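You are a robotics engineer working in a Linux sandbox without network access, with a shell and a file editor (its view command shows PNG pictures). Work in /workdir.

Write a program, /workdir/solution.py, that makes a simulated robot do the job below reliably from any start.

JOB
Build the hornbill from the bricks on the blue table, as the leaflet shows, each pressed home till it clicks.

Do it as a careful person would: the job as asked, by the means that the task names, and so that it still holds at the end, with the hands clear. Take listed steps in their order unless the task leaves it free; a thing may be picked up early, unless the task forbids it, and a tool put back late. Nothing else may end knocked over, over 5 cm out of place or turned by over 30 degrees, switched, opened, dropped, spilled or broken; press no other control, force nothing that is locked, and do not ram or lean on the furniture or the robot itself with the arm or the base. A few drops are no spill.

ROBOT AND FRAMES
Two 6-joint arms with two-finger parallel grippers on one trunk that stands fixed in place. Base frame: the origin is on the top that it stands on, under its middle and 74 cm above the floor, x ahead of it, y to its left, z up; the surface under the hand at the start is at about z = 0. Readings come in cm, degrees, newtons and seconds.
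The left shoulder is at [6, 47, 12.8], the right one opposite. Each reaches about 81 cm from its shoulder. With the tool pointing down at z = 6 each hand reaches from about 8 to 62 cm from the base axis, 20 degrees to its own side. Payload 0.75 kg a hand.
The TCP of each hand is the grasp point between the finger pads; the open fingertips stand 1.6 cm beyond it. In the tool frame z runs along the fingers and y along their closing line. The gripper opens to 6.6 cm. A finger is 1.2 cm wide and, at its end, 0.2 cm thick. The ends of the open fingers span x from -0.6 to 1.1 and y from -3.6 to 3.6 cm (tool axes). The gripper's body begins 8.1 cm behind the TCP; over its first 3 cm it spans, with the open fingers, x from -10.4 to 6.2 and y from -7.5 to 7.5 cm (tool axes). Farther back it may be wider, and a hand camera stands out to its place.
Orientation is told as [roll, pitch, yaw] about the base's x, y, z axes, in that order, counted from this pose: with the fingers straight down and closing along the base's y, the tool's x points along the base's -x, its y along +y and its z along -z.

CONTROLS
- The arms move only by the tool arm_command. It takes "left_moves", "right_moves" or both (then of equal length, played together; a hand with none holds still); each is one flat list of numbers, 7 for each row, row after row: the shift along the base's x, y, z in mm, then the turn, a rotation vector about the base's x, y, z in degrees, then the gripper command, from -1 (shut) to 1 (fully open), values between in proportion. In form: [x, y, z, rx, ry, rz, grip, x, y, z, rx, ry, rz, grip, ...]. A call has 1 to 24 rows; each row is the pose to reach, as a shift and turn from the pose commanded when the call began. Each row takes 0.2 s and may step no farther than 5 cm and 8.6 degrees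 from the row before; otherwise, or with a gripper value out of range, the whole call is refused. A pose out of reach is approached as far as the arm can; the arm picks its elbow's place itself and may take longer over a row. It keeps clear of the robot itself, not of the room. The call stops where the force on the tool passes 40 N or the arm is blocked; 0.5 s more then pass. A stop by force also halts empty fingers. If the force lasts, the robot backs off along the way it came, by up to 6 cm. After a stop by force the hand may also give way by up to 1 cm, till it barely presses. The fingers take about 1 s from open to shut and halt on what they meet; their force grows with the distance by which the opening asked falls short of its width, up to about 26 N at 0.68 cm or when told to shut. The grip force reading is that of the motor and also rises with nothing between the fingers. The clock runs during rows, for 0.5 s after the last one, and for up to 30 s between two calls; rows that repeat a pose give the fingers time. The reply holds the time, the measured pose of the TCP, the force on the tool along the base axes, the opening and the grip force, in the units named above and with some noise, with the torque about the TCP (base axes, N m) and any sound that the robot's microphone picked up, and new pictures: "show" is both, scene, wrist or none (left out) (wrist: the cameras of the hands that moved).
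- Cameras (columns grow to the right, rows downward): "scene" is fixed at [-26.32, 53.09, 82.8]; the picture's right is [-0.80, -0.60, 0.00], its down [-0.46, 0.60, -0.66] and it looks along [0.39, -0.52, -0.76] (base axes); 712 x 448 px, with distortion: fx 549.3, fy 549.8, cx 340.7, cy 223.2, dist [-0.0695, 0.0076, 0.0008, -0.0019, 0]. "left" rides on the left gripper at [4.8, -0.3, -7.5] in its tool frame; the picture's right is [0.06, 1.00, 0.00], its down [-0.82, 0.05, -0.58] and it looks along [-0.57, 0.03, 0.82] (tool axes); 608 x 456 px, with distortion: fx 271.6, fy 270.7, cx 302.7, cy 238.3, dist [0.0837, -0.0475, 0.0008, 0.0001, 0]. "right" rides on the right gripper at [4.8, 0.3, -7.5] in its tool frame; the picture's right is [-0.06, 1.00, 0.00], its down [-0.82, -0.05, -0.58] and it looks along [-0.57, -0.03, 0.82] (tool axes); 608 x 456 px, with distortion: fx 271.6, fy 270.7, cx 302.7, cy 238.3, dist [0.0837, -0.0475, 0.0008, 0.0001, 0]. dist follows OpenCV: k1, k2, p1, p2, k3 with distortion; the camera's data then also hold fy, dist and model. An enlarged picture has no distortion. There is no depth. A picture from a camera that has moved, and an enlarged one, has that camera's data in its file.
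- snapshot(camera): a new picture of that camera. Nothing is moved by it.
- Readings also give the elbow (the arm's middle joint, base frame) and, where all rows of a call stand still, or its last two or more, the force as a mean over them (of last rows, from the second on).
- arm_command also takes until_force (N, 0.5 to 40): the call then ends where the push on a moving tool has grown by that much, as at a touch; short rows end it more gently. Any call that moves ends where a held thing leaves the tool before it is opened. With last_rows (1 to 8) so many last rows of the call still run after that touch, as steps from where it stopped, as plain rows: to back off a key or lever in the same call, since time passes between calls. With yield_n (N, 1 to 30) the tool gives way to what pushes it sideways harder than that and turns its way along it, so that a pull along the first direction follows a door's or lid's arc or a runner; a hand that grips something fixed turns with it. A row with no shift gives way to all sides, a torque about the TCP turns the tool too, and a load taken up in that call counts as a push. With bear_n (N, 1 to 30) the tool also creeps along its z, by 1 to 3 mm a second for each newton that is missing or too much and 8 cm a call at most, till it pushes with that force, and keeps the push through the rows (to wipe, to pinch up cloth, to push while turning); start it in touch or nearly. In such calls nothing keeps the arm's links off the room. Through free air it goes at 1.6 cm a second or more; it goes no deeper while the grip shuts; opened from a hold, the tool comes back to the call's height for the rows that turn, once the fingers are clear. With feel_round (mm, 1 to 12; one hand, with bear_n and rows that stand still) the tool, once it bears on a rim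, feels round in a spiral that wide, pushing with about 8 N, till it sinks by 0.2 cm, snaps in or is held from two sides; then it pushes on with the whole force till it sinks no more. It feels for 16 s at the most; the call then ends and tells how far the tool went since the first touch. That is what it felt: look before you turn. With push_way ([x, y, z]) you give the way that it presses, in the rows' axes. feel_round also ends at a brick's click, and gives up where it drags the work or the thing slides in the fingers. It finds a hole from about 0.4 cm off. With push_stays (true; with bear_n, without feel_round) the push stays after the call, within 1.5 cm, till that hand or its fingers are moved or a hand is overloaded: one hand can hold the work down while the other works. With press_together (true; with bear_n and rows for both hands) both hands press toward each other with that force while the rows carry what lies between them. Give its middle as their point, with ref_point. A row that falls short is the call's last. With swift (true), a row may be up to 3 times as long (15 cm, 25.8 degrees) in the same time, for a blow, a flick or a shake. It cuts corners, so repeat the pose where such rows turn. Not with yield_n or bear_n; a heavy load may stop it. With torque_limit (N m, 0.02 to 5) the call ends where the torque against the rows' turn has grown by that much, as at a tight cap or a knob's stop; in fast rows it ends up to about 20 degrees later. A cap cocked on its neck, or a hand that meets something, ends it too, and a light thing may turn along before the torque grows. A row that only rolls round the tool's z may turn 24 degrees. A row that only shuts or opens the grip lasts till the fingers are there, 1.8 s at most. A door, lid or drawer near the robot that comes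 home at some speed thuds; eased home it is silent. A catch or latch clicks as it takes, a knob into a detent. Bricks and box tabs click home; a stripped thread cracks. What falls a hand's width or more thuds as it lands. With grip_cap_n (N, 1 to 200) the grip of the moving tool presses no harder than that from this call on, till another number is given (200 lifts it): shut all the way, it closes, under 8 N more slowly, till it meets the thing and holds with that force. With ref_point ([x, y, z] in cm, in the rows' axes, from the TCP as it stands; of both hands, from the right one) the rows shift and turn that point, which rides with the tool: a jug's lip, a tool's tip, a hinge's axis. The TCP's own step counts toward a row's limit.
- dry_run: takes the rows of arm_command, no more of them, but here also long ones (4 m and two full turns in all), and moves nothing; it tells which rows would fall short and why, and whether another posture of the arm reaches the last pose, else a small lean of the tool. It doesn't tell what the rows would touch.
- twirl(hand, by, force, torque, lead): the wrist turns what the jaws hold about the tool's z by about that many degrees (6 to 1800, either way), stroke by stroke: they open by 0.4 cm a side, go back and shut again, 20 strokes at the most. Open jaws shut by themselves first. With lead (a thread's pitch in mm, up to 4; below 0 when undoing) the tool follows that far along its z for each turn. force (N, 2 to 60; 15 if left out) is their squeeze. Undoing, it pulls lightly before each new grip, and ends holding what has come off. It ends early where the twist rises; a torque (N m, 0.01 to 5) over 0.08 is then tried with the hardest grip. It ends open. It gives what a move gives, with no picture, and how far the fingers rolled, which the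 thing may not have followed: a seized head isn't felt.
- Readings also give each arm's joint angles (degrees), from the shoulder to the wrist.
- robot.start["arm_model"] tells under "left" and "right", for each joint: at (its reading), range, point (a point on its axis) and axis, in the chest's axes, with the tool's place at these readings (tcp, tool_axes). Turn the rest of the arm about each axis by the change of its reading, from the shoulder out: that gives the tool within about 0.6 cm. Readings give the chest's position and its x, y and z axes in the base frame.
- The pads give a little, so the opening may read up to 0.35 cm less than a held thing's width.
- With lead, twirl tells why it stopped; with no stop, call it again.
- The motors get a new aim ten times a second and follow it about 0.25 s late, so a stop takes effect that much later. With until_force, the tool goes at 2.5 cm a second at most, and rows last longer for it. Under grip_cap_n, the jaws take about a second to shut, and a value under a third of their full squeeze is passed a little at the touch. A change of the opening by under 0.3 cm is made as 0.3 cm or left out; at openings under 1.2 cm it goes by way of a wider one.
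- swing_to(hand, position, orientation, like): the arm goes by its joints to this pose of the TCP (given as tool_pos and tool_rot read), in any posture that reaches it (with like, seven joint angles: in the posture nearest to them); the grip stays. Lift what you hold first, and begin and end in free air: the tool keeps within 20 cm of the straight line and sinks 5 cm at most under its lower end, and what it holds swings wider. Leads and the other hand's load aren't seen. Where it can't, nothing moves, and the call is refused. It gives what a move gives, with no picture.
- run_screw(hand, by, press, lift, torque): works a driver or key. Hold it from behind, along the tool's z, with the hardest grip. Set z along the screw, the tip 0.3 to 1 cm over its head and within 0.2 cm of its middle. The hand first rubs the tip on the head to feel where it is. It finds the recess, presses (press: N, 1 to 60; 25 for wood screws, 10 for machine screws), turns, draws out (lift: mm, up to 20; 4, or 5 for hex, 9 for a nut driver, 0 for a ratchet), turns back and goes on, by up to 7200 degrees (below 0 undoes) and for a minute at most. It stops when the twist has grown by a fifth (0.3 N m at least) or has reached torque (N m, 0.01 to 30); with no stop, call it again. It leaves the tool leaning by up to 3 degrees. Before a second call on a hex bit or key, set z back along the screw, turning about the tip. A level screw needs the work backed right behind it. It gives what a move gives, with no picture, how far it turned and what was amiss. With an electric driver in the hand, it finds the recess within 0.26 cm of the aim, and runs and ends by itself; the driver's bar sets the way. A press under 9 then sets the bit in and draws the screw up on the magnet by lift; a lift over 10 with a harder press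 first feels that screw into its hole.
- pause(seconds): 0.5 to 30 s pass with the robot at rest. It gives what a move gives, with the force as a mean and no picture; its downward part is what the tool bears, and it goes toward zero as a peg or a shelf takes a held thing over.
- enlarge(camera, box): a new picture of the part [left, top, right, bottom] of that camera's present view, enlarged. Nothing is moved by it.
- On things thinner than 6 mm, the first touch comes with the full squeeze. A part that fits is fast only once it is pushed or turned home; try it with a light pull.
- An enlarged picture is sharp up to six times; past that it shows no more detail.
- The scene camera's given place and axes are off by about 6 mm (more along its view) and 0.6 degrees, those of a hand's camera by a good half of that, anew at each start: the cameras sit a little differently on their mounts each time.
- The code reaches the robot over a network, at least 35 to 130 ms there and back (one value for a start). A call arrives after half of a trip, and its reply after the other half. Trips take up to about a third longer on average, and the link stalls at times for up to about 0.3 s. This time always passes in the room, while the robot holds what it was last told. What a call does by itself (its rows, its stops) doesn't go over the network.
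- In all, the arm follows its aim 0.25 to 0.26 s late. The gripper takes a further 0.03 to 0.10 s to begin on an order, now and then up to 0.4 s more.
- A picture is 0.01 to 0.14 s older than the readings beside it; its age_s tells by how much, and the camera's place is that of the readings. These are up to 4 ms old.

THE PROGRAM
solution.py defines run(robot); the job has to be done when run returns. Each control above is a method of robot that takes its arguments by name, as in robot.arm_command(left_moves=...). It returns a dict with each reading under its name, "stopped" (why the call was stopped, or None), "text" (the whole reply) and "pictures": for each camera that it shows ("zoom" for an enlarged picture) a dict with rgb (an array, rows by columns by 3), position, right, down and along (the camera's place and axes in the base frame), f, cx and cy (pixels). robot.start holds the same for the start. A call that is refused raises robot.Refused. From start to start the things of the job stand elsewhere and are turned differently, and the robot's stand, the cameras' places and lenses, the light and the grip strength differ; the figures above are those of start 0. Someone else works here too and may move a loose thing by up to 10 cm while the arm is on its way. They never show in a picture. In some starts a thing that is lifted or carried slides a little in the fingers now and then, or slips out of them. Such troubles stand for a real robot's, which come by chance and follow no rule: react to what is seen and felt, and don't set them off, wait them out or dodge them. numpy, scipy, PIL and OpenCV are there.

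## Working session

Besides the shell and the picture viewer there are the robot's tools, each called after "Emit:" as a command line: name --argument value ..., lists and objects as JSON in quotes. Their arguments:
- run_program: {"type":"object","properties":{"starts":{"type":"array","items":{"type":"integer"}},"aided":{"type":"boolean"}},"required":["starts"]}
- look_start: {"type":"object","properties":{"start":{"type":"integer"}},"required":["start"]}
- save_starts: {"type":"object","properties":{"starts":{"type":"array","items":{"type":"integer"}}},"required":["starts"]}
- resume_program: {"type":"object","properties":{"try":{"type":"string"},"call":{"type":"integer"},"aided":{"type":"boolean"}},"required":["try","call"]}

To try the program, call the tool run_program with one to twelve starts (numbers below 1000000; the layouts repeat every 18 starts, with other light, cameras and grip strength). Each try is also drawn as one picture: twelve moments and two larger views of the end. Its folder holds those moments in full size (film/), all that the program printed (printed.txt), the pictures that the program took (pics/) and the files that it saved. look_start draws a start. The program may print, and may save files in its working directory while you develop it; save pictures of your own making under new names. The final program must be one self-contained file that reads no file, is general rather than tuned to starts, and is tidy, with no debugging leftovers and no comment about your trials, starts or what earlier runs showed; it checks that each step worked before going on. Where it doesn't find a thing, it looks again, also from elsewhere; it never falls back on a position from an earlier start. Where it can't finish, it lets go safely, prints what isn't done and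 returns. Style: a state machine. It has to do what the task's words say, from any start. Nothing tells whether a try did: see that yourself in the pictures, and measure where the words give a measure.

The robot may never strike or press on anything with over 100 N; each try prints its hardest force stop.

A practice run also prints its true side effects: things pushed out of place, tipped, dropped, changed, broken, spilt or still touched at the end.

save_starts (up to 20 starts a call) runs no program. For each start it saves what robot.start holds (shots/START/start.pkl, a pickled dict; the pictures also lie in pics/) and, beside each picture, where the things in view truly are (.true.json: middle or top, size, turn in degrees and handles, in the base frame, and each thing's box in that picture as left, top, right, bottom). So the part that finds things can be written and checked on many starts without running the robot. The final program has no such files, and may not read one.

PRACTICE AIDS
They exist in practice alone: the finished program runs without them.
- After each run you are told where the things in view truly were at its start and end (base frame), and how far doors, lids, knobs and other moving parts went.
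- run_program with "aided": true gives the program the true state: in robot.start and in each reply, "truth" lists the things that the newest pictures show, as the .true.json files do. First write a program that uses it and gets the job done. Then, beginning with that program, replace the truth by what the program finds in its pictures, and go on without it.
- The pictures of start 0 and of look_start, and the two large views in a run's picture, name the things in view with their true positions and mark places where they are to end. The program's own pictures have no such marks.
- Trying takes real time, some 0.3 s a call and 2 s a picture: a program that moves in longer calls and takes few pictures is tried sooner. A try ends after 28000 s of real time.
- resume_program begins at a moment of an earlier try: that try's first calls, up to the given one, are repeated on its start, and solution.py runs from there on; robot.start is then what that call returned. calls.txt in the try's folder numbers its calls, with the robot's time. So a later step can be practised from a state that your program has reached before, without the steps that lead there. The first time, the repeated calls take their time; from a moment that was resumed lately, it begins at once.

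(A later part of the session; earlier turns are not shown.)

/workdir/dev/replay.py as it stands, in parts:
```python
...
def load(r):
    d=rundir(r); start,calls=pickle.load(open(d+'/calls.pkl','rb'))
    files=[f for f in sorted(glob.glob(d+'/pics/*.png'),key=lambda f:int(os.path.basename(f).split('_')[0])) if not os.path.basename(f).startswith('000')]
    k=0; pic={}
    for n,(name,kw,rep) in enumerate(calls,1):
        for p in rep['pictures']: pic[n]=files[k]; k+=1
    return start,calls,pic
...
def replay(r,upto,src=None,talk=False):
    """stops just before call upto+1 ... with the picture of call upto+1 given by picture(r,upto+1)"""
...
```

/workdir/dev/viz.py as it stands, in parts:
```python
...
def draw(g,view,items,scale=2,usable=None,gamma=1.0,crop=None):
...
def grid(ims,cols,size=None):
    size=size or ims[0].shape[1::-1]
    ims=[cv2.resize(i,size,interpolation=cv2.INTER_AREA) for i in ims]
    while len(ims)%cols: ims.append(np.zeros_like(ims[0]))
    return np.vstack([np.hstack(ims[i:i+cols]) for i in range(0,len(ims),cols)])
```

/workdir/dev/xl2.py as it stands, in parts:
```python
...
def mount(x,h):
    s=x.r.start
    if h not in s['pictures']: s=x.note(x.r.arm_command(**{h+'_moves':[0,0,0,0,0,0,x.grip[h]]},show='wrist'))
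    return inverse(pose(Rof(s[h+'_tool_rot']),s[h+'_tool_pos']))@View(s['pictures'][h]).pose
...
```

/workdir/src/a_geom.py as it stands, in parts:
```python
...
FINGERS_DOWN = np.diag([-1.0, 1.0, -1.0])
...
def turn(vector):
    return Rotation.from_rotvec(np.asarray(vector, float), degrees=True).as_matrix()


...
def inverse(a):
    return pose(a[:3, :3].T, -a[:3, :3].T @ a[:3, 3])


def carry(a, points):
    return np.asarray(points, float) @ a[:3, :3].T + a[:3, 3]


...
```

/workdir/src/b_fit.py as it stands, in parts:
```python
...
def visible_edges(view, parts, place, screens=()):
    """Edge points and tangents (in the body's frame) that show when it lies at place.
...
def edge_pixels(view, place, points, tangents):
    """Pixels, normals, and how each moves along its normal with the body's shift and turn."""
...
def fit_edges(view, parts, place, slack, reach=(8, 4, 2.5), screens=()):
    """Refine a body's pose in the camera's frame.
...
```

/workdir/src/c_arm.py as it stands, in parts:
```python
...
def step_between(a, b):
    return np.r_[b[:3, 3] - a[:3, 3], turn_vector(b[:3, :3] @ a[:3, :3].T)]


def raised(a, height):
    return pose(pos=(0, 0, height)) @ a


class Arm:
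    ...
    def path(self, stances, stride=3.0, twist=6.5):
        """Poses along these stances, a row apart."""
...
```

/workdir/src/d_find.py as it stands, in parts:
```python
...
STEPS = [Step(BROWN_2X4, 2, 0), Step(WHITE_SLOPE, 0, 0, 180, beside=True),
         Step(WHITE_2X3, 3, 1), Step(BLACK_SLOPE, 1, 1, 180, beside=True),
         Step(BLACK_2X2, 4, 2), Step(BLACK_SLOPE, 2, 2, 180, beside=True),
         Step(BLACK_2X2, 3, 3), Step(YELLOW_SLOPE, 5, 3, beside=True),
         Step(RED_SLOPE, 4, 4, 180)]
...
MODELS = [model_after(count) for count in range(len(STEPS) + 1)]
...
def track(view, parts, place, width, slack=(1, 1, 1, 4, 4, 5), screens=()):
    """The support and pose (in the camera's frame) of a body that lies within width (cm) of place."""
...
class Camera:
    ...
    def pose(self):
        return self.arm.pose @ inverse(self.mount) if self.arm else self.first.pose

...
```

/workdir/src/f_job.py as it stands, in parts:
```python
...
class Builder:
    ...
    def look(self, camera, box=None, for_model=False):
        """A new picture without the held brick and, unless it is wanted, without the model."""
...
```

View /workdir/v/a.png

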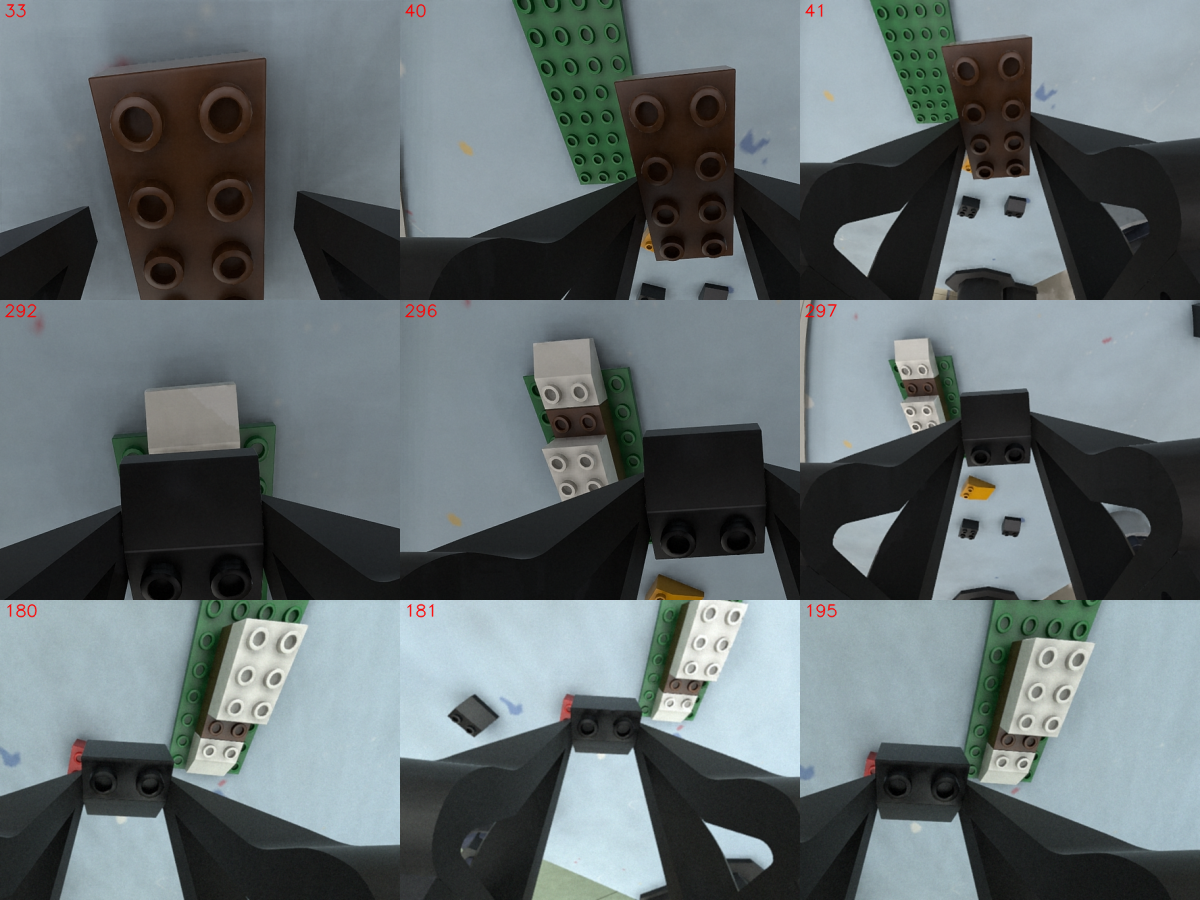

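```bash
cd /workdir && awk '$1>=44 && $1<=57' runs/018_start0/log.txt | cut -c1-150; echo; awk '$1>=125 && $1<=162' runs/018_start9/log.txt | grep 'MISS\|sight' | cut -c1-150; echo; for s in 0 4 7 9; do grep -B1 'push.*click' runs/018_start$s/log.txt | grep push | awk '{printf "%s ", $3 ":" $6 $7 " "; if ($8=="click") printf "| "}'; echo; done; awk '$1>=155 && $1<=190' runs/018_start4/log.txt | cut -c1-150; tail -12 runs/018_start4/log.txt | cut -c1-150; awk '$1>=1890 && $1<=1902' runs/018_start4/log.txt | cut -c1-150
```

```text
  45   sight 0.85 [0.02 -0.01 -0.04 -0.05 -0.16 -0.06]
  45 learn brown 2x4 brick [0.02 -0.01 -0.06] lean [0.79 -0.75 0.00] 0.07
  45   off [0.02 0.12 -0.16]
  46   gap 3.06
  48   hold 0.85 [-0.06 0.05 -0.03 0.03 -0.14 0.44] [-0.11 0.01 1.01]
  48 state deliver right 0
  48 state view_model right 0
  53 seen right green base plate 0.69 [28.78 -2.35 -0.10] 35.74 0.54
  53 learn green base plate [-2.28 1.16 0.22] lean [0.80 -1.29 0.00] 0.15
  53 state deliver right 0
  53 state fit_on right 0
  56   hold 0.81 [0.03 0.02 0.56 -0.50 0.51 0.39] [-0.10 0.01 1.57]
  56   sight 0.85 [0.13 -0.03 -0.06 -0.16 0.03 0.03]
  56   MISS [-1.02 1.82 34.51] [0.70 -0.34 -0.43] F [1.20 1.50 1.60] lag [-0.39 0.56 -0.47]
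  56 learn green base plate [0.00 0.02 0.00] lean [0.85 -1.45 0.00] 0.21
  57 state deliver right 0
  57 state put_down right 0
  57 spot cost 0.02

 132   sight 0.76 [0.18 -0.05 -0.02 -0.54 -0.67 0.11]
 132   MISS [3.71 -1.86 39.36] [-3.59 1.98 -1.65] F [-0.10 0.90 1.20] lag [-2.15 2.57 -0.38]
 134   sight 0.81 [0.02 -0.04 -0.01 0.03 0.05 -0.01]
 134   MISS [3.91 -2.31 6.86] [0.04 -0.08 0.46] F [1.40 0.00 2.00] lag [-2.35 -0.70 -2.28]
 136   sight 0.80 [-0.04 0.03 -0.03 0.14 0.03 0.01]
 136   MISS [0.51 0.95 4.10] [0.31 -0.42 -0.11] F [0.30 -0.70 4.90] lag [0.57 0.40 1.75]
 138   sight 0.80 [-0.03 0.01 0.02 -0.02 0.06 0.04]
 138   MISS [0.30 0.00 3.51] [-0.01 0.17 -0.00] F [1.40 0.70 2.80] lag [-0.07 -0.12 1.73]
 140   sight 0.83 [-0.16 -0.11 -0.02 0.01 -0.02 -0.24]
 140   MISS [-0.06 2.65 4.12] [0.05 0.16 0.36] F [1.20 0.80 2.70] lag [0.39 0.25 1.92]
 142   sight 0.84 [0.01 0.04 0.01 0.05 0.04 -0.09]
 142   MISS [-0.10 0.37 3.88] [-0.03 -0.10 0.17] F [1.20 -0.40 2.60] lag [0.32 0.60 1.91]
 144   sight 0.83 [-0.09 0.01 -0.00 -0.04 -0.06 -0.28]
 144   MISS [0.86 1.07 4.20] [-0.08 -0.03 0.07] F [1.50 0.00 1.00] lag [0.26 -0.19 2.28]
 146   sight 0.81 [-0.04 0.04 0.00 0.02 0.07 0.01]
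 146   MISS [0.30 0.02 3.64] [0.09 0.04 0.18] F [0.80 0.00 1.40] lag [-0.23 0.09 1.60]
 148   sight 0.83 [-0.20 -0.11 -0.01 -0.01 0.02 -0.23]
 148   MISS [-0.09 2.55 4.27] [-0.05 0.02 0.14] F [0.80 0.00 1.90] lag [-0.07 0.23 2.14]
 150   sight 0.84 [-0.01 -0.01 0.02 0.00 -0.06 0.02]
 150   MISS [-0.02 -0.37 3.90] [0.11 -0.02 0.04] F [1.10 0.60 1.30] lag [-0.41 -0.26 2.06]
 152   sight 0.82 [-0.08 -0.06 -0.01 -0.02 -0.05 -0.59]
 152   MISS [0.85 1.59 4.13] [0.18 -0.01 0.52] F [0.50 0.70 2.30] lag [0.59 -0.76 2.10]
 154   sight 0.83 [-0.02 0.03 -0.02 0.03 0.11 -0.17]
 154   MISS [-0.06 0.55 3.87] [-0.04 -0.15 -0.01] F [0.30 0.80 1.00] lag [0.17 0.56 1.62]
 156   sight 0.82 [-0.12 0.01 -0.01 0.01 -0.04 -0.42]
 156   MISS [0.78 1.63 3.96] [-0.02 0.16 0.66] F [2.70 1.30 5.30] lag [0.28 0.12 1.88]
 158   sight 0.84 [-0.02 -0.03 0.04 0.04 0.03 -0.14]
 158   MISS [0.13 -0.15 4.04] [0.11 -0.27 0.25] F [0.70 -0.10 2.00] lag [-0.40 -0.51 2.34]

32:26.90]0.02  35:33.80]0.01  | 10:9.00]0.27  15:11.40]0.03  | 20:18.10]0.08  25:20.50]0.04  | 
29:23.40]-0.01  32:25.10]-0.02  | 29:23.00]0.00  32:29.30]-0.05  | 29:22.90]0.02  32:26.10]-0.01  | 25:20.20]-0.05  29:20.30]-0.06  | 15:10.10]0.09  20:14.00]-0.02  | 
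32:27.00]0.06  35:32.20]0.03  | 
20:18.50]0.29  25:20.70]0.01  | 10:6.00]0.12  15:11.40]0.01  | 15:16.10]0.27  20:15.90]-0.01  | 
 155   sight 0.84 [-0.03 0.01 -0.07 0.54 -0.00 0.24]
 155   HOME 0.88 [-0.34 -0.02 0.33] [0.10 0.19 0.14] True
 155 state choose right 3
 156 plan black 2x2 slope left 4.80 [-70.09 37.58 0.75 -105.48 0.00 0.00]  
 186 HALT there is no clear way
 186 state recover right 3
 188 state choose right 3
 189 plan black 2x2 slope left 4.80 [-70.09 37.58 0.75 -105.48 0.00 0.00]  
2054   sight 0.92 [-0.08 0.05 0.03 0.19 0.18 -0.12]
2054 learn black 2x2 slope [-0.07 0.03 -0.12] lean [0.98 -0.06 0.00] 0.07
2054   off [-0.26 -0.18 -3.51]
2056   sight 0.96 [0.05 -0.02 -0.04 -0.22 -0.14 0.07]
2056 learn black 2x2 slope [0.05 -0.02 0.07] lean [0.93 0.20 0.00] 0.11
2056   off [0.06 0.03 -0.05]
2057   gap 3.05
2059   hold 0.97 [-0.01 0.01 -0.01 -0.02 -0.10 0.21] [-0.30 -0.01 0.71]
2059 state deliver left 5
2059 spot cost 0.03
2062   hold 0.96 [0.00 -0.00 -0.00 0.07 -0.02 -0.01] [-0.30 -0.01 0.70]
2064   down 0.31 [-0.10 -0.50 10.20]
1891   sight 0.92 [-0.10 0.02 0.04 0.10 0.09 -0.23]
1891 learn black 2x2 slope [-0.09 0.01 -0.23] lean [0.43 -0.31 0.00] 0.06
1891   off [0.02 -0.27 -3.64]
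1893   sight 0.96 [0.07 0.10 -0.02 -0.09 -0.11 0.12]
1893 learn black 2x2 slope [0.07 0.10 0.12] lean [0.37 -0.18 0.00] 0.08
1893   off [0.14 0.17 0.11]
1894   gap 3.07
1896   hold 0.96 [-0.00 0.16 0.03 0.07 -0.09 0.76] [-0.30 -0.01 0.45]
1896 state deliver left 3
1896 state put_down left 3
1896 spot cost 0.09
1899   hold 0.95 [0.00 0.00 -0.00 -0.09 -0.04 -0.04] [-0.30 -0.01 0.45]
1900    >> ['stopped in row 4 (left hand): the held thing left the tool; the commanded pose is now the measured one']
1900 HALT  stopped in row 4 (left hand): the held thing left the tool; the commanded pose is now the measured one
1900 state dropped left 3
1902 state survey left 3
```

```bash
cd /workdir && for s in 0 4 7 9; do echo == $s; python - $s <<'E'
import sys,re
L=[l.strip() for l in open(f'runs/018_start{sys.argv[1]}/log.txt')]
for i,l in enumerate(L):
    if 'state press' in l:
        print(' pre',L[i-3].split('hold')[1][-19:],L[i-1].split('MISS')[1].split('F')[0])
        j=i+1;o=''
        while 'push' in L[j] or '>>' in L[j]:
            m=re.search(r'push (\d+) \[(\S+) (\S+) (\S+)\] (\S+)',L[j])
            if m: o+=f' {m[1]}:({float(m[2]):.0f},{float(m[3]):.0f},{float(m[4]):.0f}) {float(m[5])*10:.1f}'
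            j+=1
        print('  ',o); print('   post',L[j].split('hold')[1][5:] if 'hold' in L[j] else L[j])
E
done
```

```text
== 0
 pre 0] [0.03 0.00 0.56]  [0.10 0.01 3.36] [-0.22 0.20 -0.04] 
    10:(-1,-0,10) 3.2 15:(1,5,16) 2.9 20:(-0,0,18) 3.0 25:(-1,-0,22) 0.4 29:(-1,-1,24) 0.4 32:(-2,1,27) 0.2 35:(1,2,34) 0.1
   post  [-0.01 -0.01 -0.01 0.25 -0.82 0.12] [0.03 0.01 0.55]
 pre ] [-0.13 0.01 0.69]  [0.14 0.09 3.38] [-0.08 0.10 0.02] 
    10:(2,3,9) 2.7 15:(2,2,11) 0.3
   post  [-0.00 -0.00 -0.00 0.10 -0.01 -0.07] [-0.13 0.02 0.69]
 pre ] [-0.12 0.00 0.70]  [0.01 0.22 3.46] [-0.25 0.40 0.14] 
    10:(-2,-0,10) 3.4 15:(-1,-1,13) 3.0 20:(1,4,18) 0.8 25:(0,1,20) 0.4
   post  [-0.02 -0.01 -0.01 0.10 -0.98 0.13] [-0.14 0.00 0.69]
== 4
 pre  [-0.13 -0.01 0.70]  [0.10 0.11 3.44] [0.05 -0.04 0.04] 
    10:(-1,-1,9) 3.2 15:(-0,1,13) 3.0 20:(-0,-0,19) 2.6 25:(0,2,22) 2.3 29:(2,4,23) -0.1 32:(1,3,25) -0.2
   post  [-0.01 -0.01 -0.00 0.25 -0.59 0.13] [-0.14 0.00 0.69]
 pre ] [-0.29 0.00 0.73]  [0.06 -0.07 3.32] [0.08 -0.11 -0.00] 
    10:(-0,1,9) 2.4 15:(1,1,11) 0.4 20:(-1,1,17) 0.3 25:(1,2,20) 0.2 29:(-0,3,23) 0.0 32:(2,3,29) -0.5
   post  [0.02 0.00 -0.03 -0.00 0.90 0.26] [-0.30 0.00 0.71]
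 pre ] [-0.07 0.01 0.96]  [0.04 -0.01 3.49] [0.12 0.24 -0.26] 
    10:(0,2,9) 3.2 15:(-0,3,16) 2.8 20:(-0,3,17) 0.4 25:(-1,1,20) 0.3 29:(1,3,23) 0.2 32:(0,4,26) -0.1
   post  [-0.02 -0.00 -0.01 0.05 -0.79 -0.00] [-0.07 0.01 0.95]
 pre ] [0.02 -0.00 1.20]  [-0.12 -0.07 2.78] [0.34 0.32 0.15] 
    10:(-0,2,8) 2.5 15:(0,3,12) 1.0 20:(0,4,15) -0.4 25:(0,3,20) -0.5 29:(-0,1,20) -0.6
   post  [-0.02 0.01 -0.10 -0.21 -2.12 0.10] [-0.01 0.00 1.10]
 pre ] [0.20 -0.01 0.64]  [0.14 0.06 2.79] [0.18 -0.02 -0.02] 
    10:(-0,2,8) 2.5 15:(0,4,10) 0.9 20:(0,2,14) -0.2
   post  [0.01 -0.00 -0.01 0.11 0.15 -0.01] [0.20 -0.00 0.63]
== 7
 pre 3] [0.05 0.00 0.55]  [0.11 0.04 3.32] [-0.11 0.03 0.10] 
    10:(-0,-1,6) 3.1 15:(-2,0,15) 3.0 20:(-3,-2,19) 3.0 25:(-0,2,21) 2.7 29:(-1,3,24) 0.7 32:(-0,-0,27) 0.6 35:(1,3,32) 0.3
   post  [-0.01 -0.00 -0.02 0.11 -0.66 0.09] [0.05 0.00 0.53]
== 9
 pre 2] [0.39 0.01 0.73]  [0.01 0.01 3.41] [0.15 -0.03 -0.06] 
    10:(2,2,10) 3.3 15:(2,2,14) 2.9 20:(1,1,18) 2.9 25:(-0,0,21) 0.1
   post  [-0.08 0.00 0.03 -0.04 -1.76 0.06] [0.33 0.01 0.75]
 pre ] [-0.12 0.01 0.64]  [0.33 -0.04 3.17] [0.25 -0.06 -0.10] 
    10:(1,1,6) 1.2 15:(1,1,11) 0.1
   post  [-0.00 0.00 0.00 0.00 0.03 -0.04] [-0.12 0.01 0.65]
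 pre 4] [0.44 0.01 0.68]  [0.12 0.10 3.17] [-0.14 0.06 -0.01] 
    10:(1,2,9) 3.1 15:(2,3,16) 2.7 20:(-2,-1,16) -0.1
   post  [0.00 -0.00 -0.00 0.15 -0.07 0.07] [0.44 0.02 0.68]
```

```bash
cd /workdir && cat > /tmp/t.py <<'E'
import sys; sys.path.insert(0,'dev')
from replay import *
st,calls,pic=load('18/4')
for n in (154,156,157,158,170,186,187,188,189,190,191):
    nm,k,r=calls[n-1]; print(n,nm,list(k), r.get('right_tool_pos'),r.get('right_tool_rot'),r.get('right_joint angles'), r['text'][:330] if nm=='dry_run' else '')
print(np.array(calls[156][1]['right_moves']).reshape(-1,7))
print(st['arm_model']['right']['range'])
st,calls,pic=load('18/7')
for n in range(len(calls)-40,len(calls),8):
    nm,k,r=calls[n]; print(n,nm,list(k),r['text'][:230] if nm=='dry_run' else '')
E
python /tmp/t.py; tail -5 runs/018_start7/log.txt | cut -c1-150
```

```text
154 arm_command ['right_moves'] [22.76, -11.24, 8.53] [2.6, 0.6, 70.0] [63.6, 12.7, 0.0, 101.4, 2.7, 66.8, -7.5] 
156 dry_run ['left_moves'] None None None every row is in reach
157 dry_run ['right_moves'] None None None right hand would fall short: row 1, 2 (row 1: joint 5 at its end (1 is at the shoulder); short by 0.2 cm and 310.0 degrees; another posture of the arm reaches the last pose)
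158 dry_run ['right_moves'] None None None right hand would fall short: row 1, 2 (row 1: joint 5 at its end (1 is at the shoulder); short by 0.2 cm and 310.0 degrees; another posture of the arm reaches the last pose)
170 dry_run ['right_moves'] None None None right hand would fall short: row 1, 6 (row 1: joint 5 at its end (1 is at the shoulder); short by 1.1 cm and 311.0 degrees; another posture of the arm reaches the last pose)
186 dry_run ['right_moves'] None None None right hand would fall short: row 1, 6 (row 1: joint 5 at its end (1 is at the shoulder); short by 0.2 cm and 310.0 degrees; another posture of the arm reaches the last pose)
187 arm_command ['right_moves'] [22.84, -11.2, 8.67] [2.5, 0.4, 70.0] [63.6, 12.6, 0.0, 101.2, 2.7, 66.9, -7.5] 
188 arm_command ['right_moves'] [22.83, -11.17, 11.52] [2.6, 0.6, 70.0] [63.6, 10.8, 0.0, 98.0, 2.6, 72.1, -7.3] 
189 dry_run ['left_moves'] None None None every row is in reach
190 dry_run ['right_moves'] None None None every row is in reach
191 arm_command ['right_moves'] [31.61, -52.07, 25.34] [1.9, -0.7, -11.2] [-12.7, -18.8, 0.0, 104.6, 1.9, 93.6, -1.4] 
[[   0.      0.     -0.2  -338.2   123.09    0.      1.  ]
 [  31.36  -28.67   12.04    0.05   -0.17   -6.34    1.  ]
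 [  58.61  -59.87   24.28    0.01   -0.29  -12.69    1.  ]
 [  81.57  -93.05   36.52   -0.03   -0.41  -19.04    1.  ]
 [ 100.13 -127.68   48.77   -0.06   -0.53  -25.38    1.  ]
 [ 114.26 -163.19   61.01   -0.09   -0.63  -31.73    1.  ]
 [ 123.98 -199.05   73.25   -0.12   -0.73  -38.07    1.  ]
 [ 129.39 -234.75   85.49   -0.13   -0.82  -44.42    1.  ]
 [ 130.63 -269.77   97.74   -0.15   -0.9   -50.77    1.  ]
 [ 127.9  -303.65  109.98   -0.16   -0.97  -57.12    1.  ]
 [ 121.48 -335.95  122.22   -0.17   -1.04  -63.46    1.  ]
 [ 111.66 -366.29  134.46   -0.18   -1.09  -69.81    1.  ]
 [  98.78 -394.33  146.7    -0.18   -1.14  -76.16    1.  ]
 [  83.23 -419.75  158.94   -0.19   -1.17  -82.5     1.  ]
 [  65.39 -442.34  171.18   -0.19   -1.2   -88.85    1.  ]
 [  45.71 -461.9   183.42   -0.19   -1.22  -95.2     1.  ]
 [  24.61 -478.3   195.66   -0.18   -1.22 -101.54    1.  ]
 [   2.53 -491.48  207.9    -0.18   -1.21 -107.89    1.  ]
 [  -4.97 -495.15  211.98   -0.18   -1.21 -110.      1.  ]]
[[-175.0, 175.0], [-104.0, 70.0], [0.0, 0.0], [2.0, 178.0], [-175.0, 175.0], [-105.0, 126.0], [-175.0, 175.0]]
1166 dry_run ['right_moves'] right hand would fall short: row 9 (row 9: the arm would meet the other arm; short by 1.9 cm and 0.0 degrees; no clear posture reaches the last pose from here; it does with the tool turned by [11.0, -8.0, 7.0] degrees about the ba
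1174 dry_run ['right_moves'] right hand would fall short: row 8, 9 (row 8: the arm would meet the other arm; short by 6.6 cm and 0.0 degrees; no clear posture reaches the last pose from here; it does with the tool turned by [14.0, 1.0, 5.0] degrees about the 
1182 dry_run ['left_moves'] left hand would fall short: row 1, 4 (row 1: joint 5 at its end (1 is at the shoulder); short by 0.2 cm and 222.0 degrees; another posture of the arm reaches the last pose)
1190 dry_run ['left_moves'] left hand would fall short: row 1, 8 (row 1: joint 5 at its end (1 is at the shoulder); short by 0.2 cm and 222.0 degrees; another posture of the arm reaches the last pose)
1198 dry_run ['left_moves'] left hand would fall short: row 1, 6 (row 1: joint 5 at its end (1 is at the shoulder); short by 0.2 cm and 222.0 degrees; another posture of the arm reaches the last pose)
1111 state put_down left 1
1111 spot cost 0.21
1114   hold 0.68 [-0.01 -0.01 -0.00 0.49 -0.82 0.29] [-0.12 -0.00 0.69]
1116   down 0.32 [-2.30 3.20 9.30]
1119 state choose left 1
```

```bash
cd /workdir && cat > /tmp/t.py <<'E'
import sys; sys.path.insert(0,'dev')
from replay import *; from viz import *
g,b,fk=replay('18/9',32)
globals().update({k:v for k,v in g.items() if not k.startswith('__')})
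cam=b.eyes[b.arm]; view=cam.look(cam.WORK_BOX); ims=[]
pl=inverse(view.pose)@b.brick.place
s,p=track(view,b.brick.kind.parts,pl,1.5); print(s,step_between(pl,p)); ims.append(draw(g,view,[(b.brick.kind.parts,p)],1))
for slack in ((1,1,1,4,4,5),(0.5,0.5,0.5,1.5,1.5,3)):
  for reach in ((12,8,6,4,2.5,2),(6,4,2.5,2),(4,2.5,2,2)):
    p,s=fit_edges(view,b.brick.kind.parts,pl,slack,reach); print(reach,s.mean(),step_between(pl,p))
ims.append(draw(g,view,[(b.brick.kind.parts,p)],1))
cv2.imwrite('v/a.png',grid(ims,2))
# information at the seat
b.arm.gap=3.06; fk.n-=1; view=cam.look(cam.WORK_BOX)
for k,st in enumerate(STEPS):
    o=f'{k+1} {st.kind.name:18s}'
    for yaw in (0,180):
        hold=inverse(pose(turn([0,0,yaw])@FINGERS_DOWN,(st.kind.grip,0,0.75)))
        for h in (4,0.4):
            brick=cam.mount@hold; place=brick@inverse(raised(st.seat,h))
            pts,tan,_=visible_edges(view,MODELS[k].parts,place,[(st.kind.solid,brick)])
            seat=place@st.seat; _,_,r=edge_pixels(view,seat,carry(inverse(st.seat),pts),tan@st.seat[:3,:3])
            C=np.linalg.inv(r.T@r/6+np.diag(1/np.array([1,1,1,4,4,5.])**2)); sd=np.sqrt(np.diag(C))
            side='head' if (inverse(place)[0,3]>st.seat[0,3]) else 'tail'
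            if h==4: o+=f' | cam {side} n={len(pts):4d}'
            else: o+=f'/{len(pts):4d} sd {10*sd[:3]} {sd[3:]}'
    print(o)
E
python /tmp/t.py
```

```text
0.6926336441101266 [ 0.03  0.06  0.14 -3.05  0.02 -0.53]
(12, 8, 6, 4, 2.5, 2) 0.6925001634145004 [ 0.03  0.06  0.14 -3.05  0.02 -0.53]
(6, 4, 2.5, 2) 0.8777944512893567 [ 0.05 -0.03  0.02  0.16  0.06 -0.01]
(4, 2.5, 2, 2) 0.8777780064541617 [ 0.05 -0.03  0.02  0.16  0.06 -0.01]
(12, 8, 6, 4, 2.5, 2) 0.877671207355853 [ 0.05 -0.03  0.02  0.16  0.05 -0.01]
(6, 4, 2.5, 2) 0.877770540503601 [ 0.05 -0.03  0.02  0.16  0.06 -0.01]
(4, 2.5, 2, 2) 0.8777877016269043 [ 0.05 -0.03  0.02  0.16  0.06 -0.01]
1 brown 2x4 brick    | cam tail n= 242/ 309 sd [0.03 0.04 0.19] [0.26 0.38 0.07] | cam head n= 242/ 309 sd [0.03 0.04 0.19] [0.26 0.38 0.07]
2 white 2x2 slope    | cam head n= 558/ 449 sd [0.04 0.04 0.1 ] [0.09 0.12 0.06] | cam tail n= 274/ 199 sd [0.05 0.05 0.19] [0.44 0.49 0.15]
3 white 2x3 brick    | cam tail n= 465/ 425 sd [0.03 0.06 0.14] [0.13 0.13 0.07] | cam head n= 405/ 349 sd [0.12 0.14 0.19] [0.35 0.38 0.08]
4 black 2x2 slope    | cam head n= 541/ 418 sd [0.03 0.04 0.1 ] [0.06 0.07 0.08] | cam tail n= 474/ 393 sd [0.06 0.07 0.15] [0.2  0.19 0.08]
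5 black 2x2 brick    | cam tail n= 572/ 455 sd [0.03 0.05 0.16] [0.07 0.08 0.08] | cam head n= 612/ 529 sd [0.08 0.24 0.18] [0.35 0.14 0.08]
6 black 2x2 slope    | cam head n= 465/ 378 sd [0.04 0.05 0.11] [0.06 0.07 0.1 ] | cam tail n= 517/ 417 sd [0.06 0.08 0.15] [0.12 0.12 0.08]
7 black 2x2 brick    | cam tail n= 488/ 363 sd [0.06 0.09 0.22] [0.1  0.09 0.09] | cam head n= 642/ 523 sd [0.04 0.06 0.21] [0.06 0.06 0.09]
8 yellow 2x3 slope   | cam tail n= 481/ 260 sd [0.07 0.08 0.19] [0.07 0.16 0.12] | cam head n= 130/ 167 sd [0.31 0.11 0.45] [0.13 0.29 0.13]
9 red 2x2 slope      | cam head n= 373/ 302 sd [0.1  0.05 0.16] [0.06 0.09 0.08] | cam tail n= 462/ 337 sd [0.04 0.06 0.25] [0.06 0.07 0.1 ]
```

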